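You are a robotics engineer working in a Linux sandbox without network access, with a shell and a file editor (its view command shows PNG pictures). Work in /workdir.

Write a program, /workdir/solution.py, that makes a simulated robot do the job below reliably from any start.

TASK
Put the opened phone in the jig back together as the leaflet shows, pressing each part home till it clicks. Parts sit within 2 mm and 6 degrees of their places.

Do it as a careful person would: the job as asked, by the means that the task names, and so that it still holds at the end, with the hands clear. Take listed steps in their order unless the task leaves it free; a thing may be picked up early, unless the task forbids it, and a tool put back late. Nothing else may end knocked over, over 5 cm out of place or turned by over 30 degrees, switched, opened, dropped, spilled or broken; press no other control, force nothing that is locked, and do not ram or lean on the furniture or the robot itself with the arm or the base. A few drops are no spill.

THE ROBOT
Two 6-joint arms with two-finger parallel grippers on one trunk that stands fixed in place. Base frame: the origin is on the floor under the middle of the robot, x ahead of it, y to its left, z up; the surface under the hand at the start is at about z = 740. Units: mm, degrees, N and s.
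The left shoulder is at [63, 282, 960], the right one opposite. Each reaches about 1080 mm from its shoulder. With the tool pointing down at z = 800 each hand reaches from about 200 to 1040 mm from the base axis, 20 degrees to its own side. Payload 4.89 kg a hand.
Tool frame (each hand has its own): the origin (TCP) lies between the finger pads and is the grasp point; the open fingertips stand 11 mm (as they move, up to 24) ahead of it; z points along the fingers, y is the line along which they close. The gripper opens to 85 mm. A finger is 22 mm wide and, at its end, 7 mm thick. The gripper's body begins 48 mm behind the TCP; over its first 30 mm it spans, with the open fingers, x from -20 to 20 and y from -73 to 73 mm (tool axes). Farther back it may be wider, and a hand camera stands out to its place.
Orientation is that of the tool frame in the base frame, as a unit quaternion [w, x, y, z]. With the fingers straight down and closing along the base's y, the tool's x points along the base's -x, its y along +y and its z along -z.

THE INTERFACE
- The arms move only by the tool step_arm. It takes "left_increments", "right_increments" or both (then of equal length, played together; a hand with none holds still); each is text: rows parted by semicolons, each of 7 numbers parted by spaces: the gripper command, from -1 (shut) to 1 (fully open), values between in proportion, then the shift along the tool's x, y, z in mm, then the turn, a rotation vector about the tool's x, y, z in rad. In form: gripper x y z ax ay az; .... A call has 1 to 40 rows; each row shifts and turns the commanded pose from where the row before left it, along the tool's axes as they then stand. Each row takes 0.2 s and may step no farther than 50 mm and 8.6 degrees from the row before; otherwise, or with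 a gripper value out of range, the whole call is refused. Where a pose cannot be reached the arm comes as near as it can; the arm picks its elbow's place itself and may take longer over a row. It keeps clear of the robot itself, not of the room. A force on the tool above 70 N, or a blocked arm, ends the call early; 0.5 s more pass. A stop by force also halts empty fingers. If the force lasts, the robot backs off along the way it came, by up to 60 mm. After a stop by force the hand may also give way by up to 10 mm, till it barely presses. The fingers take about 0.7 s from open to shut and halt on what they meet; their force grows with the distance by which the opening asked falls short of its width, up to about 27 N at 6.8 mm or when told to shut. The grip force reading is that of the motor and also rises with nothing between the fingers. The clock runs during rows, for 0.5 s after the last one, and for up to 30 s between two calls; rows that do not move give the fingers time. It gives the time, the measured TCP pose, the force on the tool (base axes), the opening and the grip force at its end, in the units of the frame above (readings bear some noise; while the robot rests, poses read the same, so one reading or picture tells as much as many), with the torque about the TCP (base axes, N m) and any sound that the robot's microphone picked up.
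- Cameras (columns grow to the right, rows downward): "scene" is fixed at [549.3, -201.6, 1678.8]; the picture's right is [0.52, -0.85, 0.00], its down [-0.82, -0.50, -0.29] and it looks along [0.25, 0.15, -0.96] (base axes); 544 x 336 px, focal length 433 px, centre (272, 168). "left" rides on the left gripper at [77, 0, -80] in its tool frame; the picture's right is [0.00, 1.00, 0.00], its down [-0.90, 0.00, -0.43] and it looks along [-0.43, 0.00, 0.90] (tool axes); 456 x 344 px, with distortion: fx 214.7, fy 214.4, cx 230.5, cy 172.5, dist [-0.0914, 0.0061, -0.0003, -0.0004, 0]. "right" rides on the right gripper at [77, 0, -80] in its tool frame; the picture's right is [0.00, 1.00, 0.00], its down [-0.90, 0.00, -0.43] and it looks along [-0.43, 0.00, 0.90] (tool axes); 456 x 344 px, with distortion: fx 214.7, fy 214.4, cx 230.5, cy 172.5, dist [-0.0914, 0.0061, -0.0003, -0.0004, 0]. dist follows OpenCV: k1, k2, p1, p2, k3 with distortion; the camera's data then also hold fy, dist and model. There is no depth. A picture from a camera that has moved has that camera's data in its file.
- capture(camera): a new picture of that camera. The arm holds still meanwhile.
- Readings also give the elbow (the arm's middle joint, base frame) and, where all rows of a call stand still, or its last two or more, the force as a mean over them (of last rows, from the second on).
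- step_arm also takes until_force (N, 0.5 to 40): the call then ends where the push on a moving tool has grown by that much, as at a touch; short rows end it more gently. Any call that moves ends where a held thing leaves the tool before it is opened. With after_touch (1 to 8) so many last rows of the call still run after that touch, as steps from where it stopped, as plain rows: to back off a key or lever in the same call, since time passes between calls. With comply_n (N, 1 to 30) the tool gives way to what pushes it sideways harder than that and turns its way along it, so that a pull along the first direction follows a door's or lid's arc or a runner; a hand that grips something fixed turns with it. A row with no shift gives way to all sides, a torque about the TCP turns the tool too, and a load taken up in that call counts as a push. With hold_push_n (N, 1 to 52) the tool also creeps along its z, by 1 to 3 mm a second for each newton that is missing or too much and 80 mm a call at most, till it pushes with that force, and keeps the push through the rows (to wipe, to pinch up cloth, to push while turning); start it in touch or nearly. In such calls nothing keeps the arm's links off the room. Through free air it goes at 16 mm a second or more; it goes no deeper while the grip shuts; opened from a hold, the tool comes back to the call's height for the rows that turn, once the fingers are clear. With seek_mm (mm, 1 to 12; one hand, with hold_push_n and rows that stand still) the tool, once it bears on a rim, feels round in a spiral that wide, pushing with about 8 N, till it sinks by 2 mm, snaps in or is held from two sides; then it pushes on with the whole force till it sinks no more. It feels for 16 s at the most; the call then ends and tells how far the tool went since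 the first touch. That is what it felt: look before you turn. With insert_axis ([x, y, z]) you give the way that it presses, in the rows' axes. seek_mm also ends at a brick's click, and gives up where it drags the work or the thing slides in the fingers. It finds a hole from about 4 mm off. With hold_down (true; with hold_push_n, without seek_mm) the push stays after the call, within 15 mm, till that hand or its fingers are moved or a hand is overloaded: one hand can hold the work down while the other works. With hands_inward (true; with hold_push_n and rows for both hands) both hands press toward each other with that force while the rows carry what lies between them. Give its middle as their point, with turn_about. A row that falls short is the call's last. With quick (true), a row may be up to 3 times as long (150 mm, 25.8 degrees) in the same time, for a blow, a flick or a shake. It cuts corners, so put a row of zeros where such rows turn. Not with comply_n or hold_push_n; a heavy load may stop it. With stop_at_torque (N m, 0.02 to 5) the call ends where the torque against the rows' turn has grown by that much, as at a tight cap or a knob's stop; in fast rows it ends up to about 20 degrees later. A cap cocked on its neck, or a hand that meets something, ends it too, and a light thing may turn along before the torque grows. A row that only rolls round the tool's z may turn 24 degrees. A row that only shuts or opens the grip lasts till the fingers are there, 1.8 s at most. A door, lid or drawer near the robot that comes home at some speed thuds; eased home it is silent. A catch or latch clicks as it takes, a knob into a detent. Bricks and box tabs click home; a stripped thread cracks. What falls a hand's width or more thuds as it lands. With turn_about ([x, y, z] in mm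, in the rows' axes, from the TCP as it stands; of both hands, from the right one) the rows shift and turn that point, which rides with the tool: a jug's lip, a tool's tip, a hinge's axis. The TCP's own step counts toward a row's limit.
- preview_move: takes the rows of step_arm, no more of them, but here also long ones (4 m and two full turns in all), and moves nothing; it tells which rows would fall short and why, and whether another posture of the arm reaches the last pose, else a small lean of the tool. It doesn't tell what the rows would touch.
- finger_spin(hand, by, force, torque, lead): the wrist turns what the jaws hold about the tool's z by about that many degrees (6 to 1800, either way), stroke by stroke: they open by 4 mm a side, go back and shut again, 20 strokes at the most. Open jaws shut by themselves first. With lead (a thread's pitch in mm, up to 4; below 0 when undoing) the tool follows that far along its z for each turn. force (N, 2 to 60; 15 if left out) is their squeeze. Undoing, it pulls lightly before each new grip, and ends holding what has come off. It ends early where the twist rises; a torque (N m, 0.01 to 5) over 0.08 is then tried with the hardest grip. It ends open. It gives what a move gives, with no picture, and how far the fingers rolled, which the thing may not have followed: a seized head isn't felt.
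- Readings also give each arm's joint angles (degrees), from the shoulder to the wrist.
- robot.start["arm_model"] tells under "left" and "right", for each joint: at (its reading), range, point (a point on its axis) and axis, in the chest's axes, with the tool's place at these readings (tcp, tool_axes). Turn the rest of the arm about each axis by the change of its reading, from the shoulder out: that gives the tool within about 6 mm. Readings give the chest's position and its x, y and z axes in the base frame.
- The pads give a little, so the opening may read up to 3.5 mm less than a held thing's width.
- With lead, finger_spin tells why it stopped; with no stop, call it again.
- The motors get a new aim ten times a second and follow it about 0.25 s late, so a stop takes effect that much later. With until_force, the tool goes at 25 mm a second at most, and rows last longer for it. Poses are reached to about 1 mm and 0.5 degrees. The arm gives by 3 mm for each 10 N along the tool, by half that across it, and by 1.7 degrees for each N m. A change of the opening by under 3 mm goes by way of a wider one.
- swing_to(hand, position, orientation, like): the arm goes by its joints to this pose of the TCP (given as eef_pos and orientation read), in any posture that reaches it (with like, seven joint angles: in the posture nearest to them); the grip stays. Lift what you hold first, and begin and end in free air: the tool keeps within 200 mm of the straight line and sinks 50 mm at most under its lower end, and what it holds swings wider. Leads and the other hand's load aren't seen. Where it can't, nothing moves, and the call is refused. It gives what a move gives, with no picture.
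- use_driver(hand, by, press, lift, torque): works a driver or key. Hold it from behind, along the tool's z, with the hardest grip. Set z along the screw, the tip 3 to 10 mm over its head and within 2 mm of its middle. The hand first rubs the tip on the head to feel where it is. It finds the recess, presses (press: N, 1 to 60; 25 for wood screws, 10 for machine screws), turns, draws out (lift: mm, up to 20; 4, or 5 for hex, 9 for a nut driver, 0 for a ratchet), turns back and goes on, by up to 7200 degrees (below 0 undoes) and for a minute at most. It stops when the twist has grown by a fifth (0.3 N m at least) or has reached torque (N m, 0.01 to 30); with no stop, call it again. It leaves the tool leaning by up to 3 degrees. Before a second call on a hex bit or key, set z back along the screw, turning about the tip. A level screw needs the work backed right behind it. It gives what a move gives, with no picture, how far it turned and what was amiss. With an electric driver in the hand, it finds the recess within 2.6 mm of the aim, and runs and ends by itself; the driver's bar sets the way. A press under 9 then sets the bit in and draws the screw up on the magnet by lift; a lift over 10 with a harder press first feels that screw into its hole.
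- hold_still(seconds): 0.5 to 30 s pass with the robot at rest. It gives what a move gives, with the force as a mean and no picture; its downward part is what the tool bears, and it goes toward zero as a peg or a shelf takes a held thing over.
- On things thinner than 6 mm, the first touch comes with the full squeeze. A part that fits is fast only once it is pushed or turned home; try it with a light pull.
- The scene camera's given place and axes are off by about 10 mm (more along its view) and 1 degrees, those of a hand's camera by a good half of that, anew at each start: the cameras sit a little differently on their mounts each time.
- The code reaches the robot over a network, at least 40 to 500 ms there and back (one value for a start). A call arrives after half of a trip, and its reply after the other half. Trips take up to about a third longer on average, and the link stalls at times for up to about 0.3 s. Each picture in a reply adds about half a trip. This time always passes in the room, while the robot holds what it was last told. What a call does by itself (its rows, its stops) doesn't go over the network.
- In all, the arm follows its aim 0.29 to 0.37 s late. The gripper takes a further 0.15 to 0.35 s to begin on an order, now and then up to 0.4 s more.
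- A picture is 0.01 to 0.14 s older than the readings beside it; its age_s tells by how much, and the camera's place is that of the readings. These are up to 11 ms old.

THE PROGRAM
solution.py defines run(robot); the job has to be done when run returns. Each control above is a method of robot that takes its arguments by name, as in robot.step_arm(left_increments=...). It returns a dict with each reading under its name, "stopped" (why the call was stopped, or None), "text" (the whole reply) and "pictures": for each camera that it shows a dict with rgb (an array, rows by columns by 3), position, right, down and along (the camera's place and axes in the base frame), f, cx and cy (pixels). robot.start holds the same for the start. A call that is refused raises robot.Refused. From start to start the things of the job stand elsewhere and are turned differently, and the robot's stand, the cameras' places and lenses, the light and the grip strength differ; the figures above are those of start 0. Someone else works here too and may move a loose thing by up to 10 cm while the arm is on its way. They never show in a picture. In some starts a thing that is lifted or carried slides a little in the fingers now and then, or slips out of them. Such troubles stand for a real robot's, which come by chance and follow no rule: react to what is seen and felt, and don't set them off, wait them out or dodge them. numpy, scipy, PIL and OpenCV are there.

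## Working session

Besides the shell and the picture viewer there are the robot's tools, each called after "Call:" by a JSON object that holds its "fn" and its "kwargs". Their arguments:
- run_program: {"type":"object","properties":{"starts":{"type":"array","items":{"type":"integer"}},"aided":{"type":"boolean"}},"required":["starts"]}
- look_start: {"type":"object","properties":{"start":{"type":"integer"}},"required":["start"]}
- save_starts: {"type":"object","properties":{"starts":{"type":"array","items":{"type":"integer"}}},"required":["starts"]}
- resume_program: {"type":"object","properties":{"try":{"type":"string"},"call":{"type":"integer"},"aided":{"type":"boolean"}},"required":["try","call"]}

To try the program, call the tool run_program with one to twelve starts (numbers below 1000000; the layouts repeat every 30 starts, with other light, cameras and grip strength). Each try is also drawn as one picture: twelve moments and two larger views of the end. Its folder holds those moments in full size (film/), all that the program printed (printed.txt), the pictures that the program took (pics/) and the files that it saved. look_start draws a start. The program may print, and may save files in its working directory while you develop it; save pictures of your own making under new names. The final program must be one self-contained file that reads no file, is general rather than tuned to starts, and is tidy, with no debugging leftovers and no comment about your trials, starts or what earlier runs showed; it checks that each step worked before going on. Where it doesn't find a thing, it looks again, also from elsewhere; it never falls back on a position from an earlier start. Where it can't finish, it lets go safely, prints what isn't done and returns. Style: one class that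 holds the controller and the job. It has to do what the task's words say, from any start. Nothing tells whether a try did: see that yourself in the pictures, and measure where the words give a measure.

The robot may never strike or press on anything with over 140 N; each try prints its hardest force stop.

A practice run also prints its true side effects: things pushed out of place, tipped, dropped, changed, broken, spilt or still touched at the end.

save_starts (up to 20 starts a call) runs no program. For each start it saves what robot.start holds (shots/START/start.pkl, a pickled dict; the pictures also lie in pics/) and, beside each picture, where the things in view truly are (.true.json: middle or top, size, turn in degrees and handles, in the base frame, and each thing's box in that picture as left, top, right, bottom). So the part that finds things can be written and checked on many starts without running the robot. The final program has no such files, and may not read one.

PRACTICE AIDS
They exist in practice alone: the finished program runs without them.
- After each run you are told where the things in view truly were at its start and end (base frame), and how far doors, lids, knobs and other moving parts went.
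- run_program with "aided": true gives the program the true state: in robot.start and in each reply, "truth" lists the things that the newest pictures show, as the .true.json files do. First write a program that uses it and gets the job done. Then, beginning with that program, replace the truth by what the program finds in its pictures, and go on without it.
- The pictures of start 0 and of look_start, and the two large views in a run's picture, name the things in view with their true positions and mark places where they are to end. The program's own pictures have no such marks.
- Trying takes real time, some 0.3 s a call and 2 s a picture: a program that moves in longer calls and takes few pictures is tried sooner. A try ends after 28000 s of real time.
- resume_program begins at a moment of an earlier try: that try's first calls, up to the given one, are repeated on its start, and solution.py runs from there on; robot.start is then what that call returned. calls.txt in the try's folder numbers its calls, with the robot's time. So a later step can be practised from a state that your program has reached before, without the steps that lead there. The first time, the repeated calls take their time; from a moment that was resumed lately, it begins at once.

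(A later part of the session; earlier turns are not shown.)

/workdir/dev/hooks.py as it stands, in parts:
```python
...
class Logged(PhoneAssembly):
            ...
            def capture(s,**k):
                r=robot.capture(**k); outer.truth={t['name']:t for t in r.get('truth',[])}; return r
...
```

Call:
{"fn": "run_program", "kwargs": {"starts": [114,115,116,117,118,119,120,121,122,123,124,125]}}

```text
start 114: the program ran to its end; ended at 989 s after 636 calls; force stops 0; side effects: none; picture: runs/048_start114/film.png
truly, at the start (base frame, mm): earpiece middle [632.0, 105.0, 755.0], turned -56.0 degrees; small camera middle [675.0, 138.0, 755.0], turned -56.0 degrees; green port board middle [917.0, -212.0, 755.0], turned -39.0 degrees; blue main board middle [515.0, 107.0, 754.0], turned 34.0 degrees; large shield can middle [526.0, 30.0, 753.0], turned -56.0 degrees; small shield can middle [577.0, 66.0, 753.0], turned -56.0 degrees; large camera middle [650.0, 191.0, 755.0], turned -56.0 degrees; sim card middle [970.0, -150.0, 753.0], turned -39.0 degrees; grey camera cover middle [591.0, 159.0, 752.0], turned -56.0 degrees; black loudspeaker middle [870.0, -174.0, 753.0], turned -39.0 degrees; orange-tipped battery middle [842.0, -258.0, 756.0], turned 141.0 degrees; teal back cover middle [816.0, 51.0, 758.0], turned -52.0 degrees; open handset middle [742.0, -50.0, 754.0], turned -45.0 degrees; blue parts rest middle [578.0, 117.0, 746.0], turned -56.0 degrees; blue parts rest middle [895.0, -192.0, 746.0], turned -39.0 degrees; phone leaflet middle [914.0, 235.0, 873.0], turned -42.0 degrees
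truly, at the end (base frame, mm): green port board middle [777.0, -96.0, 755.0], turned -43.0 degrees; blue main board middle [738.0, -46.0, 754.0], turned -45.0 degrees; large shield can middle [737.0, -22.0, 755.0], turned -45.0 degrees; small shield can middle [698.0, -30.0, 755.0], turned -45.0 degrees; large camera middle [710.0, -18.0, 756.0], turned -134.0 degrees; sim card middle [716.0, -44.0, 755.0], turned -45.0 degrees; grey camera cover middle [706.0, -13.0, 757.0], turned -45.0 degrees; black loudspeaker middle [783.0, -90.0, 757.0], turned -44.0 degrees; orange-tipped battery middle [751.0, -69.0, 756.0], turned -45.0 degrees; teal back cover middle [742.0, -49.0, 758.0], turned -45.0 degrees

start 115: the program ran to its end; ended at 1103 s after 723 calls; force stops 0; side effects: none; picture: runs/048_start115/film.png
truly, at the start (base frame, mm): green port board middle [955.0, -189.0, 755.0], turned -49.0 degrees; blue main board middle [589.0, 94.0, 754.0], turned 48.0 degrees; large shield can middle [619.0, 22.0, 753.0], turned -42.0 degrees; small shield can middle [659.0, 69.0, 753.0], turned -42.0 degrees; large camera middle [698.0, 209.0, 755.0], turned -42.0 degrees; sim card middle [1018.0, -137.0, 753.0], turned -49.0 degrees; grey camera cover middle [649.0, 164.0, 752.0], turned -42.0 degrees; black loudspeaker middle [915.0, -144.0, 753.0], turned -49.0 degrees; orange-tipped battery middle [872.0, -221.0, 756.0], turned 131.0 degrees; teal back cover middle [874.0, 22.0, 758.0], turned -47.0 degrees; blue parts rest middle [647.0, 120.0, 746.0], turned -42.0 degrees; open handset middle [742.0, -50.0, 754.0], turned -45.0 degrees; phone leaflet middle [975.0, 154.0, 873.0], turned -42.0 degrees; blue parts rest middle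 [874.0, 22.0, 749.0], turned -47.0 degrees
truly, at the end (base frame, mm): teal back cover middle [742.0, -49.0, 758.0], turned -45.0 degrees

start 116: the program ran to its end; ended at 1001 s after 646 calls; force stops 0; side effects: none; picture: runs/048_start116/film.png
truly, at the start (base frame, mm): earpiece middle [692.0, 138.0, 755.0], turned -34.0 degrees; small camera middle [718.0, 185.0, 755.0], turned -34.0 degrees; green port board middle [900.0, -242.0, 755.0], turned -54.0 degrees; blue main board middle [583.0, 94.0, 754.0], turned 56.0 degrees; large shield can middle [623.0, 27.0, 753.0], turned -34.0 degrees; small shield can middle [656.0, 80.0, 753.0], turned -34.0 degrees; large camera middle [675.0, 224.0, 755.0], turned -34.0 degrees; sim card middle [968.0, -196.0, 753.0], turned -54.0 degrees; grey camera cover middle [633.0, 172.0, 752.0], turned -34.0 degrees; black loudspeaker middle [865.0, -194.0, 753.0], turned -54.0 degrees; orange-tipped battery middle [816.0, -267.0, 756.0], turned 126.0 degrees; teal back cover middle [851.0, 38.0, 758.0], turned -20.0 degrees; open handset middle [742.0, -49.0, 754.0], turned -45.0 degrees; blue parts rest middle [885.0, -217.0, 746.0], turned -54.0 degrees; blue parts rest middle [637.0, 128.0, 746.0], turned -34.0 degrees; phone leaflet middle [961.0, 199.0, 873.0], turned -46.0 degrees
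truly, at the end (base frame, mm): earpiece middle [699.0, -7.0, 755.0], turned -45.0 degrees; green port board middle [777.0, -96.0, 755.0], turned -48.0 degrees; blue main board middle [739.0, -46.0, 754.0], turned -45.0 degrees; large shield can middle [738.0, -22.0, 755.0], turned -47.0 degrees; small shield can middle [698.0, -31.0, 755.0], turned -45.0 degrees; large camera middle [711.0, -18.0, 756.0], turned 45.0 degrees; sim card middle [716.0, -45.0, 755.0], turned -47.0 degrees; grey camera cover middle [706.0, -13.0, 757.0], turned -45.0 degrees; black loudspeaker middle [783.0, -91.0, 757.0], turned -45.0 degrees; teal back cover middle [742.0, -50.0, 758.0], turned -45.0 degrees

start 117: the program ran to its end; ended at 1218 s after 675 calls; force stops 0; side effects: none; picture: runs/048_start117/film.png
truly, at the start (base frame, mm): earpiece middle [618.0, 61.0, 755.0], turned -65.0 degrees; small camera middle [666.0, 87.0, 755.0], turned -65.0 degrees; green port board middle [894.0, -212.0, 755.0], turned -58.0 degrees; blue main board middle [503.0, 81.0, 754.0], turned 25.0 degrees; large shield can middle [502.0, 4.0, 753.0], turned -65.0 degrees; small shield can middle [557.0, 31.0, 753.0], turned -65.0 degrees; large camera middle [649.0, 144.0, 755.0], turned -65.0 degrees; sim card middle [964.0, -170.0, 753.0], turned -58.0 degrees; grey camera cover middle [586.0, 122.0, 752.0], turned -65.0 degrees; black loudspeaker middle [862.0, -161.0, 753.0], turned -58.0 degrees; orange-tipped battery middle [808.0, -231.0, 756.0], turned 122.0 degrees; teal back cover middle [842.0, 45.0, 758.0], turned -45.0 degrees; blue parts rest middle [567.0, 82.0, 746.0], turned -65.0 degrees; blue parts rest middle [880.0, -186.0, 746.0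], turned -58.0 degrees; charger board middle [967.0, -313.0, 757.0], turned -45.0 degrees; blue parts rest middle [842.0, 45.0, 749.0], turned -45.0 degrees
truly, at the end (base frame, mm): earpiece middle [699.0, -6.0, 755.0], turned -45.0 degrees; small camera middle [712.0, 6.0, 755.0], turned -135.0 degrees; green port board middle [777.0, -96.0, 755.0], turned -47.0 degrees; blue main board middle [739.0, -45.0, 754.0], turned -45.0 degrees; large shield can middle [737.0, -22.0, 755.0], turned -45.0 degrees; small shield can middle [698.0, -30.0, 755.0], turned -45.0 degrees; large camera middle [711.0, -18.0, 756.0], turned -134.0 degrees; sim card middle [716.0, -44.0, 755.0], turned -44.0 degrees; grey camera cover middle [706.0, -13.0, 757.0], turned -45.0 degrees; black loudspeaker middle [783.0, -90.0, 757.0], turned -45.0 degrees; teal back cover middle [742.0, -49.0, 758.0], turned -45.0 degrees

start 118: the program ran to its end; ended at 948 s after 625 calls; force stops 0; side effects: none; picture: runs/048_start118/film.png
truly, at the start (base frame, mm): green port board middle [899.0, -196.0, 755.0], turned -33.0 degrees; blue main board middle [549.0, 88.0, 754.0], turned 64.0 degrees; large shield can middle [598.0, 27.0, 753.0], turned -26.0 degrees; small shield can middle [623.0, 83.0, 753.0], turned -26.0 degrees; large camera middle [623.0, 228.0, 755.0], turned -26.0 degrees; sim card middle [945.0, -128.0, 753.0], turned -33.0 degrees; grey camera cover middle [588.0, 172.0, 752.0], turned -26.0 degrees; black loudspeaker middle [849.0, -164.0, 753.0], turned -33.0 degrees; orange-tipped battery middle [829.0, -250.0, 756.0], turned 147.0 degrees; teal back cover middle [814.0, 73.0, 758.0], turned -50.0 degrees; blue parts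 rest middle [599.0, 129.0, 746.0], turned -26.0 degrees; open handset middle [742.0, -50.0, 754.0], turned -45.0 degrees; blue parts rest middle [814.0, 73.0, 749.0], turned -50.0 degrees; blue parts rest middle [875.0, -178.0, 746.0], turned -33.0 degrees
truly, at the end (base frame, mm): green port board middle [778.0, -96.0, 755.0], turned -45.0 degrees; blue main board middle [739.0, -46.0, 754.0], turned -45.0 degrees; large shield can middle [737.0, -22.0, 755.0], turned -45.0 degrees; small shield can middle [698.0, -31.0, 755.0], turned -44.0 degrees; large camera middle [711.0, -18.0, 756.0], turned 46.0 degrees; sim card middle [716.0, -45.0, 755.0], turned -44.0 degrees; grey camera cover middle [706.0, -13.0, 757.0], turned -45.0 degrees; black loudspeaker middle [783.0, -91.0, 757.0], turned -44.0 degrees; orange-tipped battery middle [751.0, -69.0, 756.0], turned -45.0 degrees; teal back cover middle [742.0, -50.0, 758.0], turned -45.0 degrees

start 119: the program ran to its end; ended at 1161 s after 627 calls; force stops 0; side effects: none; picture: runs/048_start119/film.png
truly, at the start (base frame, mm): earpiece middle [672.0, 136.0, 755.0], turned -40.0 degrees; green port board middle [915.0, -207.0, 755.0], turned -46.0 degrees; blue main board middle [560.0, 104.0, 754.0], turned 50.0 degrees; large shield can middle [593.0, 33.0, 753.0], turned -40.0 degrees; small shield can middle [631.0, 82.0, 753.0], turned -40.0 degrees; sim card middle [975.0, -151.0, 753.0], turned -46.0 degrees; grey camera cover middle [617.0, 176.0, 752.0], turned -40.0 degrees; black loudspeaker middle [873.0, -164.0, 753.0], turned -46.0 degrees; orange-tipped battery middle [834.0, -243.0, 756.0], turned 134.0 degrees; teal back cover middle [848.0, 3.0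, 758.0], turned -64.0 degrees; blue parts rest middle [617.0, 132.0, 746.0], turned -40.0 degrees; open handset middle [742.0, -50.0, 754.0], turned -45.0 degrees; blue parts rest middle [896.0, -184.0, 746.0], turned -46.0 degrees; charger board middle [967.0, -313.0, 757.0], turned -45.0 degrees
truly, at the end (base frame, mm): green port board middle [777.0, -96.0, 755.0], turned -47.0 degrees; blue main board middle [738.0, -46.0, 754.0], turned -46.0 degrees; large shield can middle [737.0, -22.0, 755.0], turned -46.0 degrees; small shield can middle [698.0, -30.0, 755.0], turned -46.0 degrees; grey camera cover middle [706.0, -13.0, 757.0], turned -46.0 degrees; black loudspeaker middle [783.0, -91.0, 757.0], turned -46.0 degrees; orange-tipped battery middle [751.0, -69.0, 756.0], turned -45.0 degrees; teal back cover middle [742.0, -50.0, 758.0], turned -45.0 degrees

start 120: the program ran to its end; ended at 1283 s after 717 calls; force stops 0; side effects: none; picture: runs/048_start120/film.png
truly, at the start (base frame, mm): green port board middle [933.0, -166.0, 755.0], turned -43.0 degrees; blue main board middle [592.0, 90.0, 754.0], turned 43.0 degrees; large shield can middle [615.0, 16.0, 753.0], turned -47.0 degrees; small shield can middle [659.0, 60.0, 753.0], turned -47.0 degrees; large camera middle [711.0, 195.0, 755.0], turned -47.0 degrees; sim card middle [991.0, -108.0, 753.0], turned -43.0 degrees; grey camera cover middle [659.0, 154.0, 752.0], turned -47.0 degrees; black loudspeaker middle [890.0, -125.0, 753.0], turned -43.0 degrees; orange-tipped battery middle [855.0, -206.0, 756.0], turned 137.0 degrees; teal back cover middle [840.0, 30.0, 758.0], turned -36.0 degrees; blue parts rest middle [653.0, 111.0, 746.0],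 turned -47.0 degrees; open handset middle [742.0, -49.0, 754.0], turned -45.0 degrees; blue parts rest middle [913.0, -144.0, 746.0], turned -43.0 degrees; blue parts rest middle [840.0, 30.0, 749.0], turned -36.0 degrees; charger board middle [967.0, -313.0, 757.0], turned -45.0 degrees
truly, at the end (base frame, mm): blue main board middle [739.0, -46.0, 754.0], turned -45.0 degrees; large shield can middle [738.0, -22.0, 755.0], turned -46.0 degrees; small shield can middle [698.0, -31.0, 755.0], turned -46.0 degrees; large camera middle [711.0, -18.0, 756.0], turned -134.0 degrees; grey camera cover middle [706.0, -13.0, 757.0], turned -45.0 degrees; black loudspeaker middle [784.0, -91.0, 757.0], turned -45.0 degrees; orange-tipped battery middle [752.0, -69.0, 756.0], turned -45.0 degrees; teal back cover middle [743.0, -50.0, 758.0], turned -45.0 degrees

start 121: the program ran to its end; ended at 971 s after 624 calls; force stops 0; side effects: none; picture: runs/048_start121/film.png
truly, at the start (base frame, mm): earpiece middle [620.0, 113.0, 755.0], turned -28.0 degrees; green port board middle [899.0, -220.0, 755.0], turned -44.0 degrees; blue main board middle [517.0, 57.0, 754.0], turned 62.0 degrees; large shield can middle [564.0, -5.0, 753.0], turned -28.0 degrees; small shield can middle [591.0, 51.0, 753.0], turned -28.0 degrees; large camera middle [594.0, 196.0, 755.0], turned -28.0 degrees; sim card middle [958.0, -163.0, 753.0], turned -44.0 degrees; grey camera cover middle [558.0, 140.0, 752.0], turned -28.0 degrees; black loudspeaker middle [856.0, -178.0, 753.0], turned -44.0 degrees; orange-tipped battery middle [819.0, -259.0, 756.0], turned 136.0 degrees; teal back cover middle [847.0, 16.0, 758.0], turned -44.0 degrees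; blue parts rest middle [567.0, 97.0, 746.0], turned -28.0 degrees; open handset middle [742.0, -50.0, 754.0], turned -45.0 degrees; blue parts rest middle [879.0, -198.0, 746.0], turned -44.0 degrees; phone leaflet middle [988.0, 137.0, 873.0], turned -48.0 degrees; blue parts rest middle [847.0, 16.0, 749.0], turned -44.0 degrees
truly, at the end (base frame, mm): earpiece middle [700.0, -6.0, 755.0], turned -46.0 degrees; green port board middle [777.0, -96.0, 755.0], turned -45.0 degrees; blue main board middle [739.0, -45.0, 754.0], turned -44.0 degrees; large shield can middle [738.0, -22.0, 755.0], turned -44.0 degrees; small shield can middle [698.0, -31.0, 755.0], turned -44.0 degrees; large camera middle [711.0, -18.0, 756.0], turned 45.0 degrees; sim card middle [716.0, -44.0, 755.0], turned -45.0 degrees; grey camera cover middle [706.0, -13.0, 757.0], turned -45.0 degrees; black loudspeaker middle [783.0, -90.0, 757.0], turned -46.0 degrees; orange-tipped battery middle [751.0, -69.0, 756.0], turned -45.0 degrees; teal back cover middle [743.0, -49.0, 758.0], turned -45.0 degrees

start 122: the program ran to its end; ended at 937 s after 623 calls; force stops 0; side effects: none; picture: runs/048_start122/film.png
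truly, at the start (base frame, mm): earpiece middle [615.0, 88.0, 755.0], turned -67.0 degrees; green port board middle [943.0, -195.0, 755.0], turned -42.0 degrees; blue main board middle [501.0, 111.0, 754.0], turned 23.0 degrees; large shield can middle [497.0, 33.0, 753.0], turned -67.0 degrees; small shield can middle [553.0, 59.0, 753.0], turned -67.0 degrees; large camera middle [648.0, 169.0, 755.0], turned -67.0 degrees; sim card middle [1000.0, -135.0, 753.0], turned -42.0 degrees; grey camera cover middle [585.0, 149.0, 752.0], turned -67.0 degrees; black loudspeaker middle [899.0, -154.0, 753.0], turned -42.0 degrees; orange-tipped battery middle [866.0, -236.0, 756.0], turned 138.0 degrees; teal back cover middle [855.0, 4.0, 758.0], turned -52.0 degrees; charger board middle [967.0, -313.0, 757.0], turned -45.0 degrees; blue parts rest middle [565.0, 110.0, 746.0], turned -67.0 degrees; blue parts rest middle [922.0, -173.0, 746.0], turned -42.0 degrees; phone leaflet middle [955.0, 166.0, 873.0], turned -42.0 degrees; open handset middle [742.0, -50.0, 754.0], turned -45.0 degrees
truly, at the end (base frame, mm): earpiece middle [700.0, -6.0, 755.0], turned -46.0 degrees; green port board middle [778.0, -96.0, 755.0], turned -44.0 degrees; blue main board middle [739.0, -45.0, 754.0], turned -45.0 degrees; large shield can middle [738.0, -22.0, 755.0], turned -43.0 degrees; small shield can middle [698.0, -30.0, 755.0], turned -44.0 degrees; large camera middle [711.0, -18.0, 756.0], turned -133.0 degrees; sim card middle [716.0, -44.0, 755.0], turned -44.0 degrees; grey camera cover middle [706.0, -13.0, 757.0], turned -45.0 degrees; black loudspeaker middle [784.0, -90.0, 757.0], turned -45.0 degrees; orange-tipped battery middle [752.0, -69.0, 756.0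], turned -45.0 degrees; teal back cover middle [743.0, -49.0, 758.0], turned -45.0 degrees

start 123: the program ran to its end; ended at 1092 s after 643 calls; force stops 0; side effects: none; picture: runs/048_start123/film.png
truly, at the start (base frame, mm): earpiece middle [640.0, 119.0, 755.0], turned -38.0 degrees; small camera middle [669.0, 164.0, 755.0], turned -38.0 degrees; green port board middle [907.0, -208.0, 755.0], turned -32.0 degrees; blue main board middle [528.0, 83.0, 754.0], turned 52.0 degrees; large shield can middle [563.0, 14.0, 753.0], turned -38.0 degrees; small shield can middle [599.0, 64.0, 753.0], turned -38.0 degrees; large camera middle [629.0, 206.0, 755.0], turned -38.0 degrees; sim card middle [952.0, -140.0, 753.0], turned -32.0 degrees; grey camera cover middle [583.0, 158.0, 752.0], turned -38.0 degrees; black loudspeaker middle [856.0, -176.0, 753.0], turned -32.0 degrees; orange-tipped battery middle [837.0, -263.0, 756.0], turned 148.0 degrees; teal back cover middle [789.0, 63.0, 758.0], turned -38.0 degrees; open handset middle [742.0, -50.0, 754.0], turned -45.0 degrees; blue parts rest middle [882.0, -191.0, 746.0], turned -32.0 degrees; blue parts rest middle [585.0, 114.0, 746.0], turned -38.0 degrees; charger board middle [967.0, -313.0, 757.0], turned -45.0 degrees
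truly, at the end (base frame, mm): green port board middle [778.0, -96.0, 755.0], turned -45.0 degrees; blue main board middle [739.0, -46.0, 754.0], turned -45.0 degrees; large shield can middle [738.0, -22.0, 755.0], turned -44.0 degrees; small shield can middle [698.0, -31.0, 755.0], turned -42.0 degrees; large camera middle [711.0, -18.0, 756.0], turned 45.0 degrees; sim card middle [716.0, -45.0, 755.0], turned -44.0 degrees; grey camera cover middle [706.0, -13.0, 757.0], turned -45.0 degrees; black loudspeaker middle [856.0, -176.0, 753.0], turned -32.0 degrees; orange-tipped battery middle [837.0, -263.0, 756.0], turned 148.0 degrees; teal back cover middle [789.0, 63.0, 758.0], turned -38.0 degrees
Not done: a part came loose and did not click home again. Still to be fitted: loudspeaker, battery, back cover.

start 124: the program ran to its end; ended at 907 s after 629 calls; force stops 0; side effects: none; picture: runs/048_start124/film.png
truly, at the start (base frame, mm): green port board middle [942.0, -193.0, 755.0], turned -53.0 degrees; blue main board middle [533.0, 119.0, 754.0], turned 30.0 degrees; large shield can middle [540.0, 42.0, 753.0], turned -60.0 degrees; small shield can middle [592.0, 75.0, 753.0], turned -60.0 degrees; large camera middle [672.0, 196.0, 755.0], turned -60.0 degrees; sim card middle [1009.0, -145.0, 753.0], turned -53.0 degrees; grey camera cover middle [612.0, 168.0, 752.0], turned -60.0 degrees; black loudspeaker middle [906.0, -145.0, 753.0], turned -53.0 degrees; orange-tipped battery middle [857.0, -218.0, 756.0], turned 127.0 degrees; teal back cover middle [830.0, 51.0, 758.0], turned -41.0 degrees; blue parts rest middle [597.0, 126.0, 746.0], turned -60.0 degrees; open handset middle [742.0, -50.0, 754.0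], turned -45.0 degrees
truly, at the end (base frame, mm): blue main board middle [738.0, -46.0, 754.0], turned -45.0 degrees; large shield can middle [737.0, -22.0, 755.0], turned -45.0 degrees; small shield can middle [697.0, -31.0, 755.0], turned -45.0 degrees; grey camera cover middle [705.0, -13.0, 757.0], turned -45.0 degrees; orange-tipped battery middle [751.0, -69.0, 756.0], turned -45.0 degrees; teal back cover middle [742.0, -50.0, 758.0], turned -45.0 degrees

start 125: the program ran to its end; ended at 2687 s after 1270 calls; force stops 0; side effects: none; picture: runs/048_start125/film.png
truly, at the start (base frame, mm): green port board middle [901.0, -211.0, 755.0], turned -49.0 degrees; blue main board middle [493.0, 19.0, 754.0], turned 61.0 degrees; large shield can middle [538.0, -44.0, 753.0], turned -29.0 degrees; small shield can middle [566.0, 12.0, 753.0], turned -29.0 degrees; large camera middle [573.0, 156.0, 755.0], turned -29.0 degrees; sim card middle [964.0, -159.0, 753.0], turned -49.0 degrees; grey camera cover middle [536.0, 101.0, 752.0], turned -29.0 degrees; black loudspeaker middle [861.0, -165.0, 753.0], turned -49.0 degrees; orange-tipped battery middle [818.0, -242.0, 756.0], turned 131.0 degrees; teal back cover middle [858.0, 39.0, 758.0], turned -43.0 degrees; blue parts rest middle [544.0, 58.0, 746.0], turned -29.0 degrees; open handset middle [742.0, -50.0, 754.0], turned -45.0 degrees
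truly, at the end (base frame, mm): green port board middle [777.0, -95.0, 755.0], turned -43.0 degrees; blue main board middle [493.0, 19.0, 754.0], turned 61.0 degrees; large shield can middle [538.0, -44.0, 753.0], turned -29.0 degrees; small shield can middle [567.0, 11.0, 753.0], turned -29.0 degrees; large camera middle [574.0, 156.0, 755.0], turned -29.0 degrees; sim card middle [965.0, -161.0, 753.0], turned -54.0 degrees; grey camera cover middle [537.0, 101.0, 752.0], turned -29.0 degrees; black loudspeaker middle [862.0, -165.0, 753.0], turned -49.0 degrees; orange-tipped battery middle [819.0, -242.0, 756.0], turned 131.0 degrees; teal back cover middle [862.0, 41.0, 758.0], turned -40.0 degrees
Not done: the coin motor did not click home. Still to be fitted: coin motor, main board, small can, large can, large camera, sim card, camera cover, loudspeaker, battery, back cover.
```

```bash
cd /workdir; python3 dev/extra.py 048; ls runs/048_start123; cat dev/extra.py; cat dev/crop.py; grep -n -i "heard\|pop\|snap" runs/048_start123/calls.txt | cut -c1-200 | tail -30; tail -5 runs/048_start123/calls.txt | cut -c1-300
```

```text
048_start114 parts 13 pre 14 {'small camera': 9, 'battery': 20} left pics 0
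048_start115 parts 12 pre 22 {'main board': 15, 'battery': 16} left pics 10
048_start116 parts 13 pre 14 {'small camera': 9, 'battery': 12} left pics 0
048_start117 nominal
048_start118 parts 13 pre 14 {'small camera': 9, 'camera cover': 12} left pics 0
048_start119 parts 13 pre 14 {'small camera': 9} left pics 0
048_start120 parts 12 pre 14 {'small camera': 9, 'port board': 14, 'loudspeaker': 16} left pics 0
048_start121 parts 13 pre 14 {'small camera': 9} left pics 0
048_start122 parts 13 pre 14 {'small camera': 9} left pics 0
048_start123 parts 9 pre 14 {'small camera': 9, 'small can': 16, 'sim card': 20} left pics 0
048_start124 parts 13 pre 14 {'small camera': 9} left pics 0
048_start125 parts 4 pre 14 {'small camera': 53, 'earpiece': 12, 'port board': 12, 'coin motor': 308} left pics 0
calls.txt
film
film.png
pics
printed.txt
solution.py
import sys,glob,json,os; sys.path.insert(0,'/workdir')
import numpy as np, cv2
import solution as S
run=sys.argv[1]
H=S.at(742.4,-49.8,752.6,-45)
for d in sorted(glob.glob(f'/workdir/runs/{run}_*'),key=lambda s:int(s.split('start')[1])):
    fs=sorted([f for f in glob.glob(d+'/pics/*.json') if 'scene' not in f and '/000_' not in f],key=lambda f:int(os.path.basename(f).split('_')[0]))
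    if len(fs)==118: print(os.path.basename(d),'nominal'); continue
    js=[json.load(open(f)) for f in fs]
    pos=np.array([j['position'] for j in js]); tilt=np.degrees(np.arccos([-j['along'][2] for j in js]))
    step=(H-H@S.at(*S.FREE))[:3,3]
    # a part begins where the two views over the free bench and the handset follow a close-up, and the view of the rest is a new one
    idx=[i for i in range(len(fs)-4) if np.linalg.norm(pos[i+1]-pos[i]-step)<9 and pos[i,2]>935]
    starts=[]
    for i in idx:
        if starts and (i-starts[-1]<7 or np.linalg.norm(pos[i+3]-pos[starts[-1]+3])<9): continue
        starts.append(i)
    n=np.diff(starts+[len(fs)])
    odd={S.PARTS[k].name if k<13 else k:int(c) for k,c in enumerate(n) if c!=8}
    print(os.path.basename(d),'parts',len(n),'pre',starts[0],odd,'left pics',sum('left' in os.path.basename(f) for f in fs))
    for k,c in enumerate(n):
        if c>8:
            sel=fs[starts[k]+3:starts[k]+c][:30]
            ims=[]
            for f in sel:
                im=cv2.resize(cv2.imread(f[:-5]+'.png')[:300],(304,200),interpolation=cv2.INTER_AREA)
                cv2.putText(im,os.path.basename(f)[:-5],(3,12),0,0.45,(0,255,255),1); ims.append(im)
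            while len(ims)%5: ims.append(np.zeros_like(ims[0]))
            cv2.imwrite(f"/workdir/tmp/extra_{os.path.basename(d)}_{k}.png",np.vstack([np.hstack(ims[i:i+5]) for i in range(0,len(ims),5)]))
"""crop.py run part pic pic ... : rectified crops round a part's seat from a clean run"""
import sys; args=sys.argv[1:]
exec(open('/workdir/dev/t30.py').read().split("if __name__")[0])
P={p.name:p for p in PARTS}; rows=[]
for arg in args:
    run,name,first,n=arg.split(':'); d='/workdir/runs/'+run; f='/workdir/tmp/sv_'+run+'.pkl'
    if not os.path.exists(f): one(d)
    a=A(R(d)); a.handset,a.mounts,hits=pickle.load(open(f,'rb')); a.seated['main board']=P['main board'].seat
    ids=[os.path.basename(f).split('_')[0] for f in a.robot.fs]
    a.robot.i=ids.index(first) if first[0]!='#' else int(first[1:]); ims=[]
    for k in range(int(n)):
        v=a.picture(); g=carry(a.seat(P[name]),level_grid(20,20,1/6-1e-9))[::-1]
        im=sample(v,np.ascontiguousarray(g)).clip(0,255).astype(np.uint8)[...,::-1].copy(); cv2.putText(im,run[9:]+' '+ids[a.robot.i-1],(2,12),0,0.45,(0,255,255),1); ims.append(im)
    rows.append(np.hstack(ims))
w=max(r.shape[1] for r in rows)
cv2.imwrite('/workdir/tmp/a.png',np.vstack([np.pad(r,((0,0),(0,w-r.shape[1]),(0,0))) for r in rows]))
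639 1083.1 s step_arm
640 1084.8 s step_arm
641 1086.0 s step_arm
642 1087.6 s step_arm
643 1091.7 s step_arm
```

```bash
cd /workdir; ls tmp/extra_048*; grep -n capture runs/048_start123/calls.txt | tail -30 | tr '\n' ';'; echo; grep capture runs/048_start125/calls.txt | awk '{print $1}' | tr '\n' ' '
```

```text
tmp/extra_048_start114_0.png
tmp/extra_048_start114_11.png
tmp/extra_048_start115_11.png
tmp/extra_048_start115_4.png
tmp/extra_048_start116_0.png
tmp/extra_048_start116_11.png
tmp/extra_048_start118_0.png
tmp/extra_048_start118_9.png
tmp/extra_048_start119_0.png
tmp/extra_048_start120_0.png
tmp/extra_048_start120_10.png
tmp/extra_048_start120_2.png
tmp/extra_048_start121_0.png
tmp/extra_048_start122_0.png
tmp/extra_048_start123_0.png
tmp/extra_048_start123_5.png
tmp/extra_048_start123_8.png
tmp/extra_048_start124_0.png
tmp/extra_048_start125_0.png
tmp/extra_048_start125_1.png
tmp/extra_048_start125_2.png
tmp/extra_048_start125_3.png
414:414 689.2 s capture;420:420 702.6 s capture;422:422 705.5 s capture;424:424 707.9 s capture;426:426 710.1 s capture;428:428 712.4 s capture;430:430 714.7 s capture;432:432 718.0 s capture;460:460 764.4 s capture;467:467 778.2 s capture;469:469 781.1 s capture;471:471 783.5 s capture;473:473 786.1 s capture;475:475 788.3 s capture;477:477 791.1 s capture;479:479 794.4 s capture;500:500 828.8 s capture;502:502 831.8 s capture;504:504 835.0 s capture;506:506 838.1 s capture;508:508 845.8 s capture;510:510 848.5 s capture;512:512 851.4 s capture;514:514 854.2 s capture;516:516 858.2 s capture;518:518 861.3 s capture;520:520 864.5 s capture;522:522 867.5 s capture;544:544 913.6 s capture;551:551 933.3 s capture;
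4 6 8 10 12 14 16 18 20 22 24 26 28 30 32 34 36 38 40 42 56 58 60 62 75 77 79 81 91 93 95 97 112 114 116 118 120 122 124 126 128 130 132 134 144 146 148 150 161 163 165 167 180 182 184 186 188 190 192 194 196 198 200 202 227 243 250 252 254 256 258 260 262 277 279 281 283 302 311 313 315 317 319 321 323 343 345 347 349 369 379 381 383 385 387 389 391 404 406 408 410 422 424 426 428 437 439 441 443 461 463 465 467 481 483 485 487 496 498 500 502 511 513 515 517 528 530 532 534 544 546 548 550 561 563 565 567 578 580 582 584 593 595 597 599 611 613 615 617 628 630 632 634 650 652 654 656 667 669 671 673 684 686 688 690 700 702 704 706 717 719 721 723 734 736 738 740 750 752 754 756 767 769 771 773 785 787 789 791 800 802 804 806 808 810 812 814 816 818 820 822 824 826 828 830 832 834 836 838 840 842 844 846 848 850 852 854 856 858 860 862 864 866 868 870 872 874 876 878 880 882 884 886 888 890 892 894 896 898 900 902 904 906 908 910 921 923 925 927 929 931 933 935 937 939 941 943 945 947 949 951 953 955 957 959 961 963 965 967 977 979 981 983 985 987 989 991 993 995 997 999 1001 1003 1005 1007 1009 1011 1013 1015 1017 1019 1021 1023 1034 1036 1038 1040 1042 1044 1046 1048 1050 1052 1054 1056 1058 1060 1062 1064 1066 1068 1070 1072 1074 1076 1078 1080 1082 1084 1086 1088 1090 1092 1094 1096 1098 1100 1102 1104 1106 1108 1110 1112 1114 1116 1118 1120 1122 1124 1126 1128 1130 1132 1134 1136 1138 1140 1142 1144 1146 1148 1159 1161 1163 1165 1167 1169 1171 1173 1175 1177 1179 1181 1183 1185 1187 1189 1191 1193 1195 1197 1199 1201 1203 1205 1214 1216 1218 1220 1222 1224 1226 1228 1230 1232 1234 1236 1238 1240 1242 1244 1246 1248 1250 1252 1254 1256 1258 1260 
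```

View /workdir/tmp/extra_048_start123_8.png

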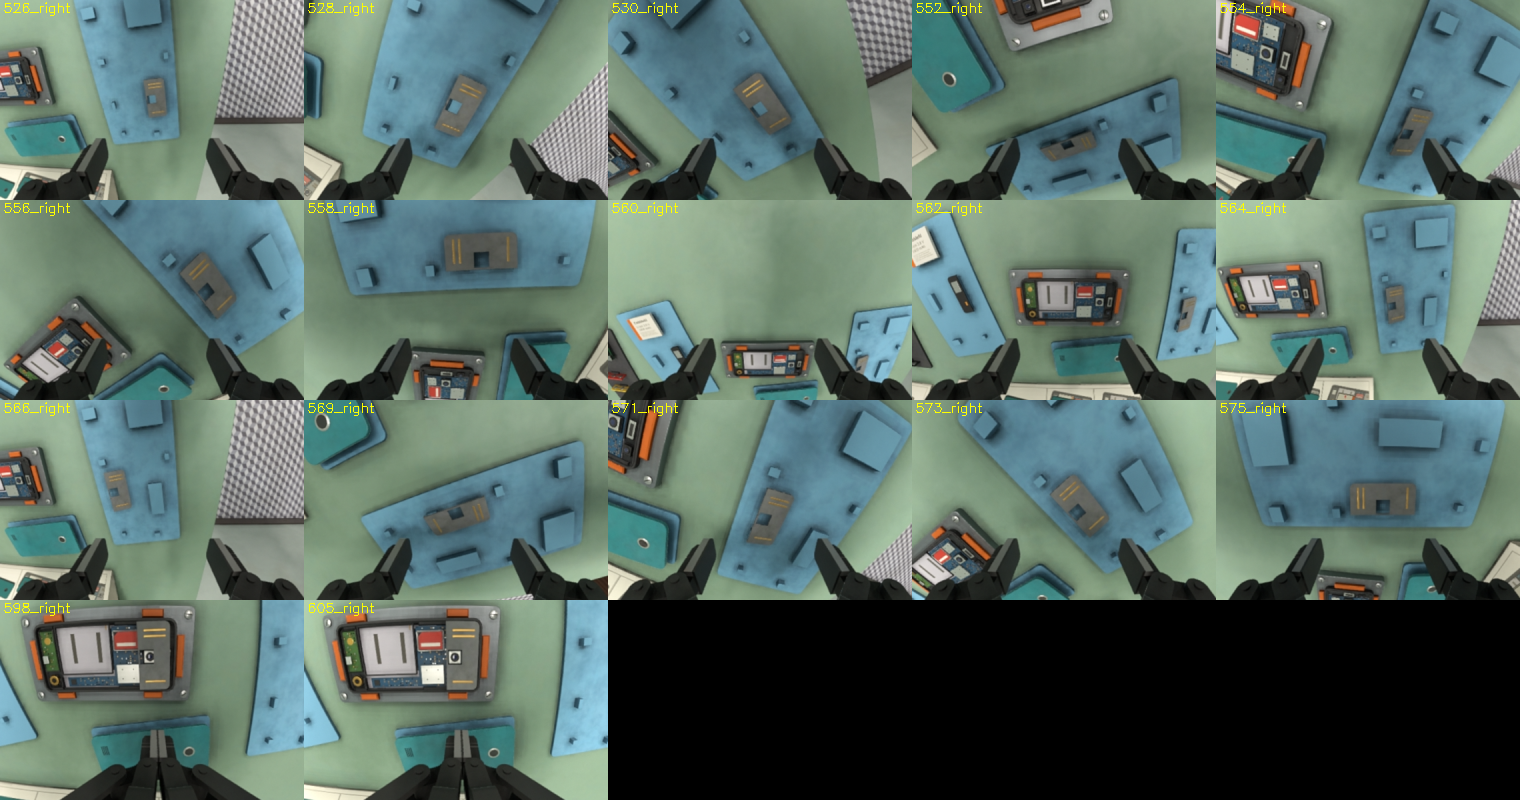

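View /workdir/tmp/extra_048_start123_5.png

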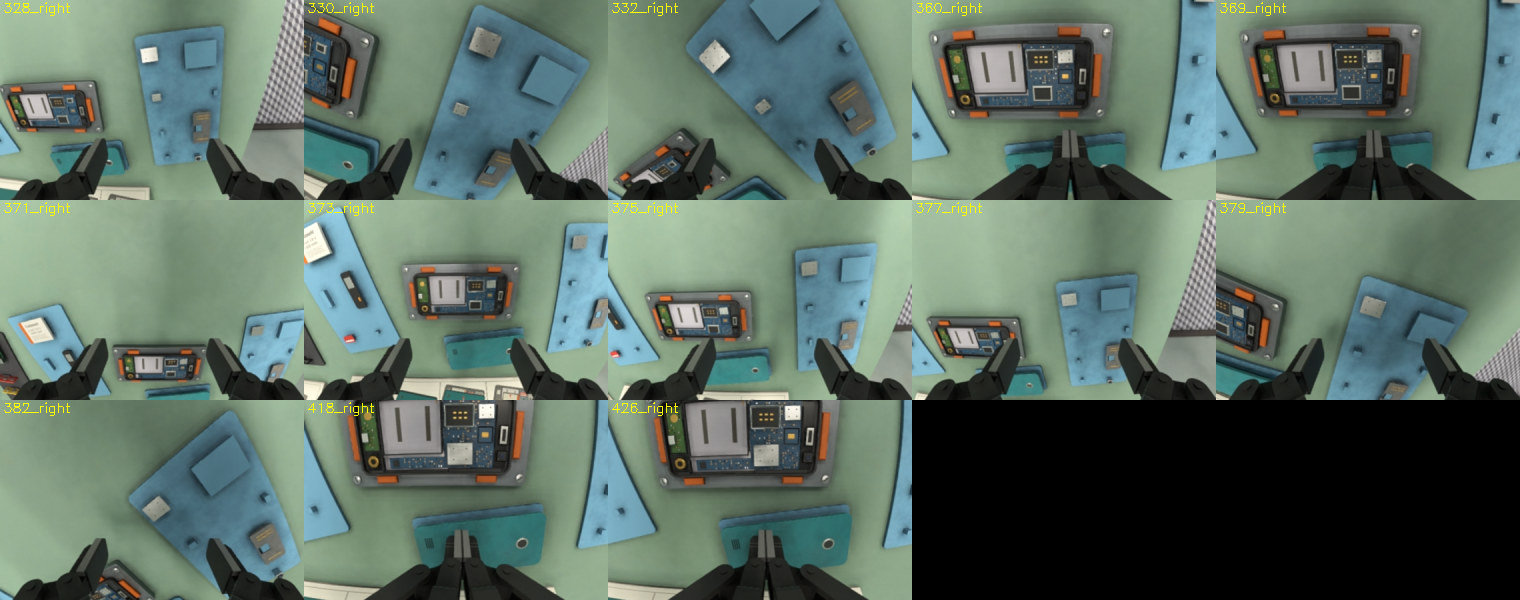

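View /workdir/tmp/extra_048_start125_0.png

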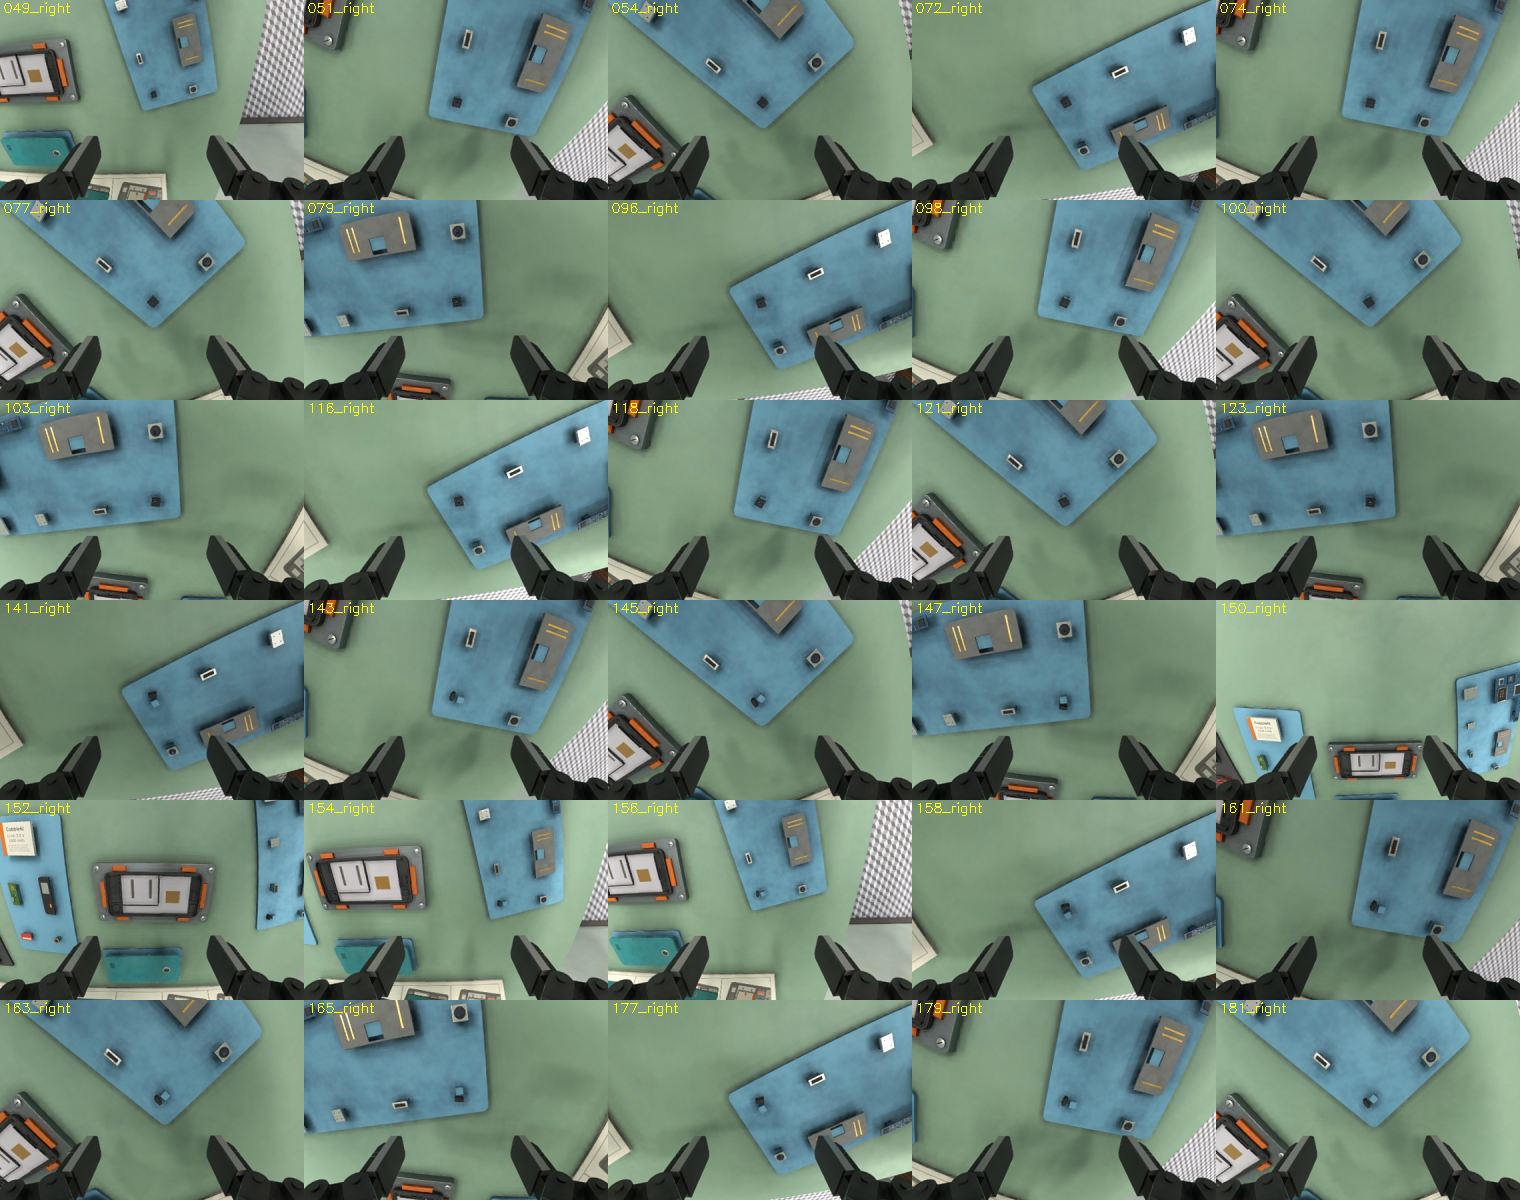

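```bash
cd /workdir; sed -n 40,76p runs/048_start125/calls.txt | tr '\n' ';'; echo; sed -n 40,70p runs/048_start124/calls.txt | tr '\n' ';'; echo; sed -n 478,562p runs/048_start123/calls.txt | tr '\n' ';' | sed 's/step_arm//g'; cat dev/hooks.py; cat dev/build.sh; cat > solution.py <<'EOF'
def run(robot):
    print(robot.start["text"])
    print([t for t in robot.capture(camera="right").get("truth", [])][:0])
EOF
```

```text
40 77.6 s capture;41 80.5 s step_arm;42 80.7 s capture;43 82.8 s step_arm;44 83.8 s step_arm;45 85.0 s step_arm;46 86.8 s step_arm;47 88.0 s step_arm;48 90.2 s step_arm;49 92.3 s step_arm;50 94.3 s step_arm;51 96.3 s step_arm;52 98.9 s step_arm;53 100.1 s step_arm;54 101.9 s step_arm;55 104.9 s step_arm;56 105.1 s capture;57 107.7 s step_arm;58 107.9 s capture;59 110.7 s step_arm;60 110.9 s capture;61 113.6 s step_arm;62 113.7 s capture;63 119.1 s step_arm;64 120.1 s step_arm;65 121.3 s step_arm;66 122.5 s step_arm;67 126.2 s step_arm;68 127.4 s step_arm;69 128.6 s step_arm;70 130.8 s step_arm;71 133.0 s step_arm;72 134.3 s step_arm;73 136.0 s step_arm;74 141.2 s step_arm;75 141.3 s capture;76 144.0 s step_arm;
40 73.0 s capture;41 75.8 s step_arm;42 75.8 s capture;43 77.3 s step_arm;44 78.3 s step_arm;45 79.4 s step_arm;46 81.2 s step_arm;47 82.3 s step_arm;48 84.3 s step_arm;49 86.2 s step_arm;50 88.2 s step_arm;51 89.3 s step_arm;52 91.3 s step_arm;53 93.8 s step_arm;54 95.0 s step_arm;55 96.0 s step_arm;56 97.2 s step_arm;57 99.9 s step_arm;58 100.9 s step_arm;59 102.0 s step_arm;60 104.4 s step_arm;61 105.5 s step_arm;62 106.6 s step_arm;63 107.6 s step_arm;64 108.7 s step_arm;65 110.7 s step_arm;66 112.0 s step_arm;67 115.4 s step_arm;68 115.5 s capture;69 118.6 s step_arm;70 119.9 s step_arm;
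478 794.2 s ;479 794.4 s capture;480 796.6 s ;481 797.9 s ;482 799.1 s ;483 801.0 s ;484 802.3 s ;485 803.7 s ;486 805.0 s ;487 806.9 s ;488 809.2 s ;489 811.5 s ;490 812.7 s ;491 814.0 s ;492 815.4 s ;493 817.5 s ;494 819.7 s ;495 821.2 s ;496 822.3 s ;497 823.8 s ;498 825.5 s ;499 828.6 s ;500 828.8 s capture;501 831.6 s ;502 831.8 s capture;503 834.8 s ;504 835.0 s capture;505 837.9 s ;506 838.1 s capture;507 845.5 s ;508 845.8 s capture;509 848.2 s ;510 848.5 s capture;511 851.2 s ;512 851.4 s capture;513 854.0 s ;514 854.2 s capture;515 858.0 s ;516 858.2 s capture;517 861.0 s ;518 861.3 s capture;519 864.3 s ;520 864.5 s capture;521 867.3 s ;522 867.5 s capture;523 876.4 s ;524 878.1 s ;525 879.4 s ;526 880.6 s ;527 884.9 s ;528 886.1 s ;529 888.0 s ;530 890.3 s ;531 891.8 s ;532 893.1 s ;533 894.4 s ;534 895.9 s ;535 897.3 s ;536 898.6 s ;537 901.4 s ;538 902.6 s ;539 903.9 s ;540 906.3 s ;541 907.8 s ;542 909.5 s ;543 913.4 s ;544 913.6 s capture;545 917.0 s ;546 918.1 s ;547 925.2 s ;548 928.1 s ;549 929.4 s ;550 933.0 s ;551 933.3 s capture;552 936.7 s ;553 937.8 s ;554 941.6 s ;555 943.2 s ;556 944.5 s ;557 945.6 s ;558 946.7 s ;559 947.8 s ;560 949.1 s ;561 952.4 s ;562 954.1 s ;

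import pickle
np.set_printoptions(suppress=True, precision=2, linewidth=200)
TRUE = {'port board':'green port board','main board':'blue main board','small can':'small shield can','large can':'large shield can','camera cover':'grey camera cover','loudspeaker':'black loudspeaker','battery':'orange-tipped battery','back cover':'teal back cover'}
class Logged(PhoneAssembly):
    count=0; truth={}; tag='start'; nsound=0
    def picture(self):
        robot=self.robot; outer=self
        class Spy:
            def capture(s,**k):
                r=robot.capture(**k); outer.truth={t['name']:t for t in r.get('truth',[])}; return r
        self.robot=Spy(); v=super().picture(); self.robot=robot
        import inspect as I
        who=[f.function for f in I.stack()[1:4] if f.function not in('look','note')][0]
        self.count+=1; name='v%03d_%s_%s'%(self.count,who,self.tag.replace(' ','_'))
        d=dict(vars(v)); d['image']=v.image.astype(np.uint8); d.update(truth=self.truth,handset=self.handset,held=self.held and vars(self.held),seated=dict(self.seated),arm=self.hand,time=self.reply['time_s'])
        pickle.dump(d,open(name+'.pkl','wb')); return v
    def assemble(self,part):
        self.tag=part.name; print('==',part.name,'t',self.reply['time_s'],'v',self.count); return super().assemble(part)
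    def send(self,*a,**k):
        r=super().send(*a,**k)
        if len(self.sounds)>self.nsound: print('   HEARD',self.sounds[self.nsound:],'t',self.reply['time_s']); self.nsound=len(self.sounds)
        if r and ('until_force' not in k or 'left the tool' in self.reply['stopped']): print('   STOPPED',self.reply['stopped'])
        return r
    def rel(self,T,ref): q=inv(ref)@T; return np.r_[q[:3,3],yaw_of(q)]
    def true(self,name,ref):
        t=self.truth.get(TRUE.get(name,name))
        if not t: return 'true -'
        return 'true %s tilt %s z %s'%(self.rel(at(*t['centre'],t['yaw']),ref)[[0,1,3]],t['tilt'],np.array(t['foot_top_z'])-753)
    def tips(self,name):
        P={p.name:p for p in PARTS}[name]; s=self.seat(P); T=self.pose()
        low=carry(T,[(x,0,-fingertip(self.reading('opening'))) for x in(-11,11)])[:,2].min()-self.handset[2,3]
        return '%s low %.1f op %.1f/%.1f'%(self.rel(T@self.held.pose,s) if self.held else self.rel(T,s)[:2],low,self.reading('opening'),self.reading('grasp_force'))
    def note(self,what,*a):
        P={p.name:p for p in PARTS}
        if what=='calibrated': print(what,self.hand,a[0][:3],np.degrees(a[0][3:6]),'sd %.2f'%a[1],a[2],a[3],'handset',self.rel(self.handset,at(742.67,-49.71,753,-45)),'t',self.reply['time_s'])
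        elif what=='measured': print('  measured m%.2f q%.2f'%a[1:3],'tilt %.0f g%d'%(np.degrees(np.arccos(min(1,a[3][2,2]))),a[5]),self.rel(a[3],self.handset),self.true(a[0],a[3]))
        elif what=='examined': print('  examined m%.2f L%.2f'%a[1:3],'tilt %.0f'%np.degrees(np.arccos(min(1,a[3][2,2]))),self.rel(a[3],self.handset),self.true(a[0],a[3]))
        elif what=='changed': print('  changed %.2f'%a[1],self.rel(a[2],self.handset)[:3])
        elif what in('stirring','stirred','turned'): print('  '+what,a[0],self.rel(self.pose(),self.handset),'f',self.reading('ft_force'),self.reading('joint angles') if what=='turned' else '')
        elif what=='inspected': print('  inspected m%.2f q%.2f'%a[1:3],self.rel(a[3],self.seat(P[a[0]]))[[0,1,3]],self.true(a[0],self.seat(P[a[0]])))
        elif what=='gripped':
            self.picture(); w=a[1]; print('  gripped',w.hand,w.width,'yaw %.0f lean %.0f'%(yaw_of(self.pose()),np.degrees(np.arccos(w.grip[2,2]))),a[2][:3],'op',self.reading('opening'),self.reading('grasp_force'),self.true(a[0],self.pose()@self.held.pose))
        elif what=='over':
            self.picture(); print('  over',self.tips(a[0]),self.true(a[0],self.pose()@self.held.pose))
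        elif what in('touched','releasing','released','pressed','squared','sliding','slid'): print('  '+what,self.tips(a[0]),'f',self.reading('ft_force'))
        elif what in('lost','missed'):
            print('  '+what.upper()+' at',self.rel(self.pose(),self.handset),self.reading('opening'),self.reading('grasp_force')); self.picture(); print('     ',self.true(a[0],self.handset))
        else: print('  '+what,*a)
    def survey(self,parts,places,*a):
        super().survey(parts,places,*a)
        if parts: print('  survey',len(parts),len(places),'t',self.reply['time_s'])
def guarded(f):
    def run(robot):
        import traceback,sys
        try: f(robot)
        except Exception: traceback.print_exc(file=sys.stdout)
        print(' '*3000+'end')
    return run
run=guarded(lambda robot:Logged(robot).run())
cat /workdir/src/[a-d]_*.py "$@" > /workdir/solution.py
```

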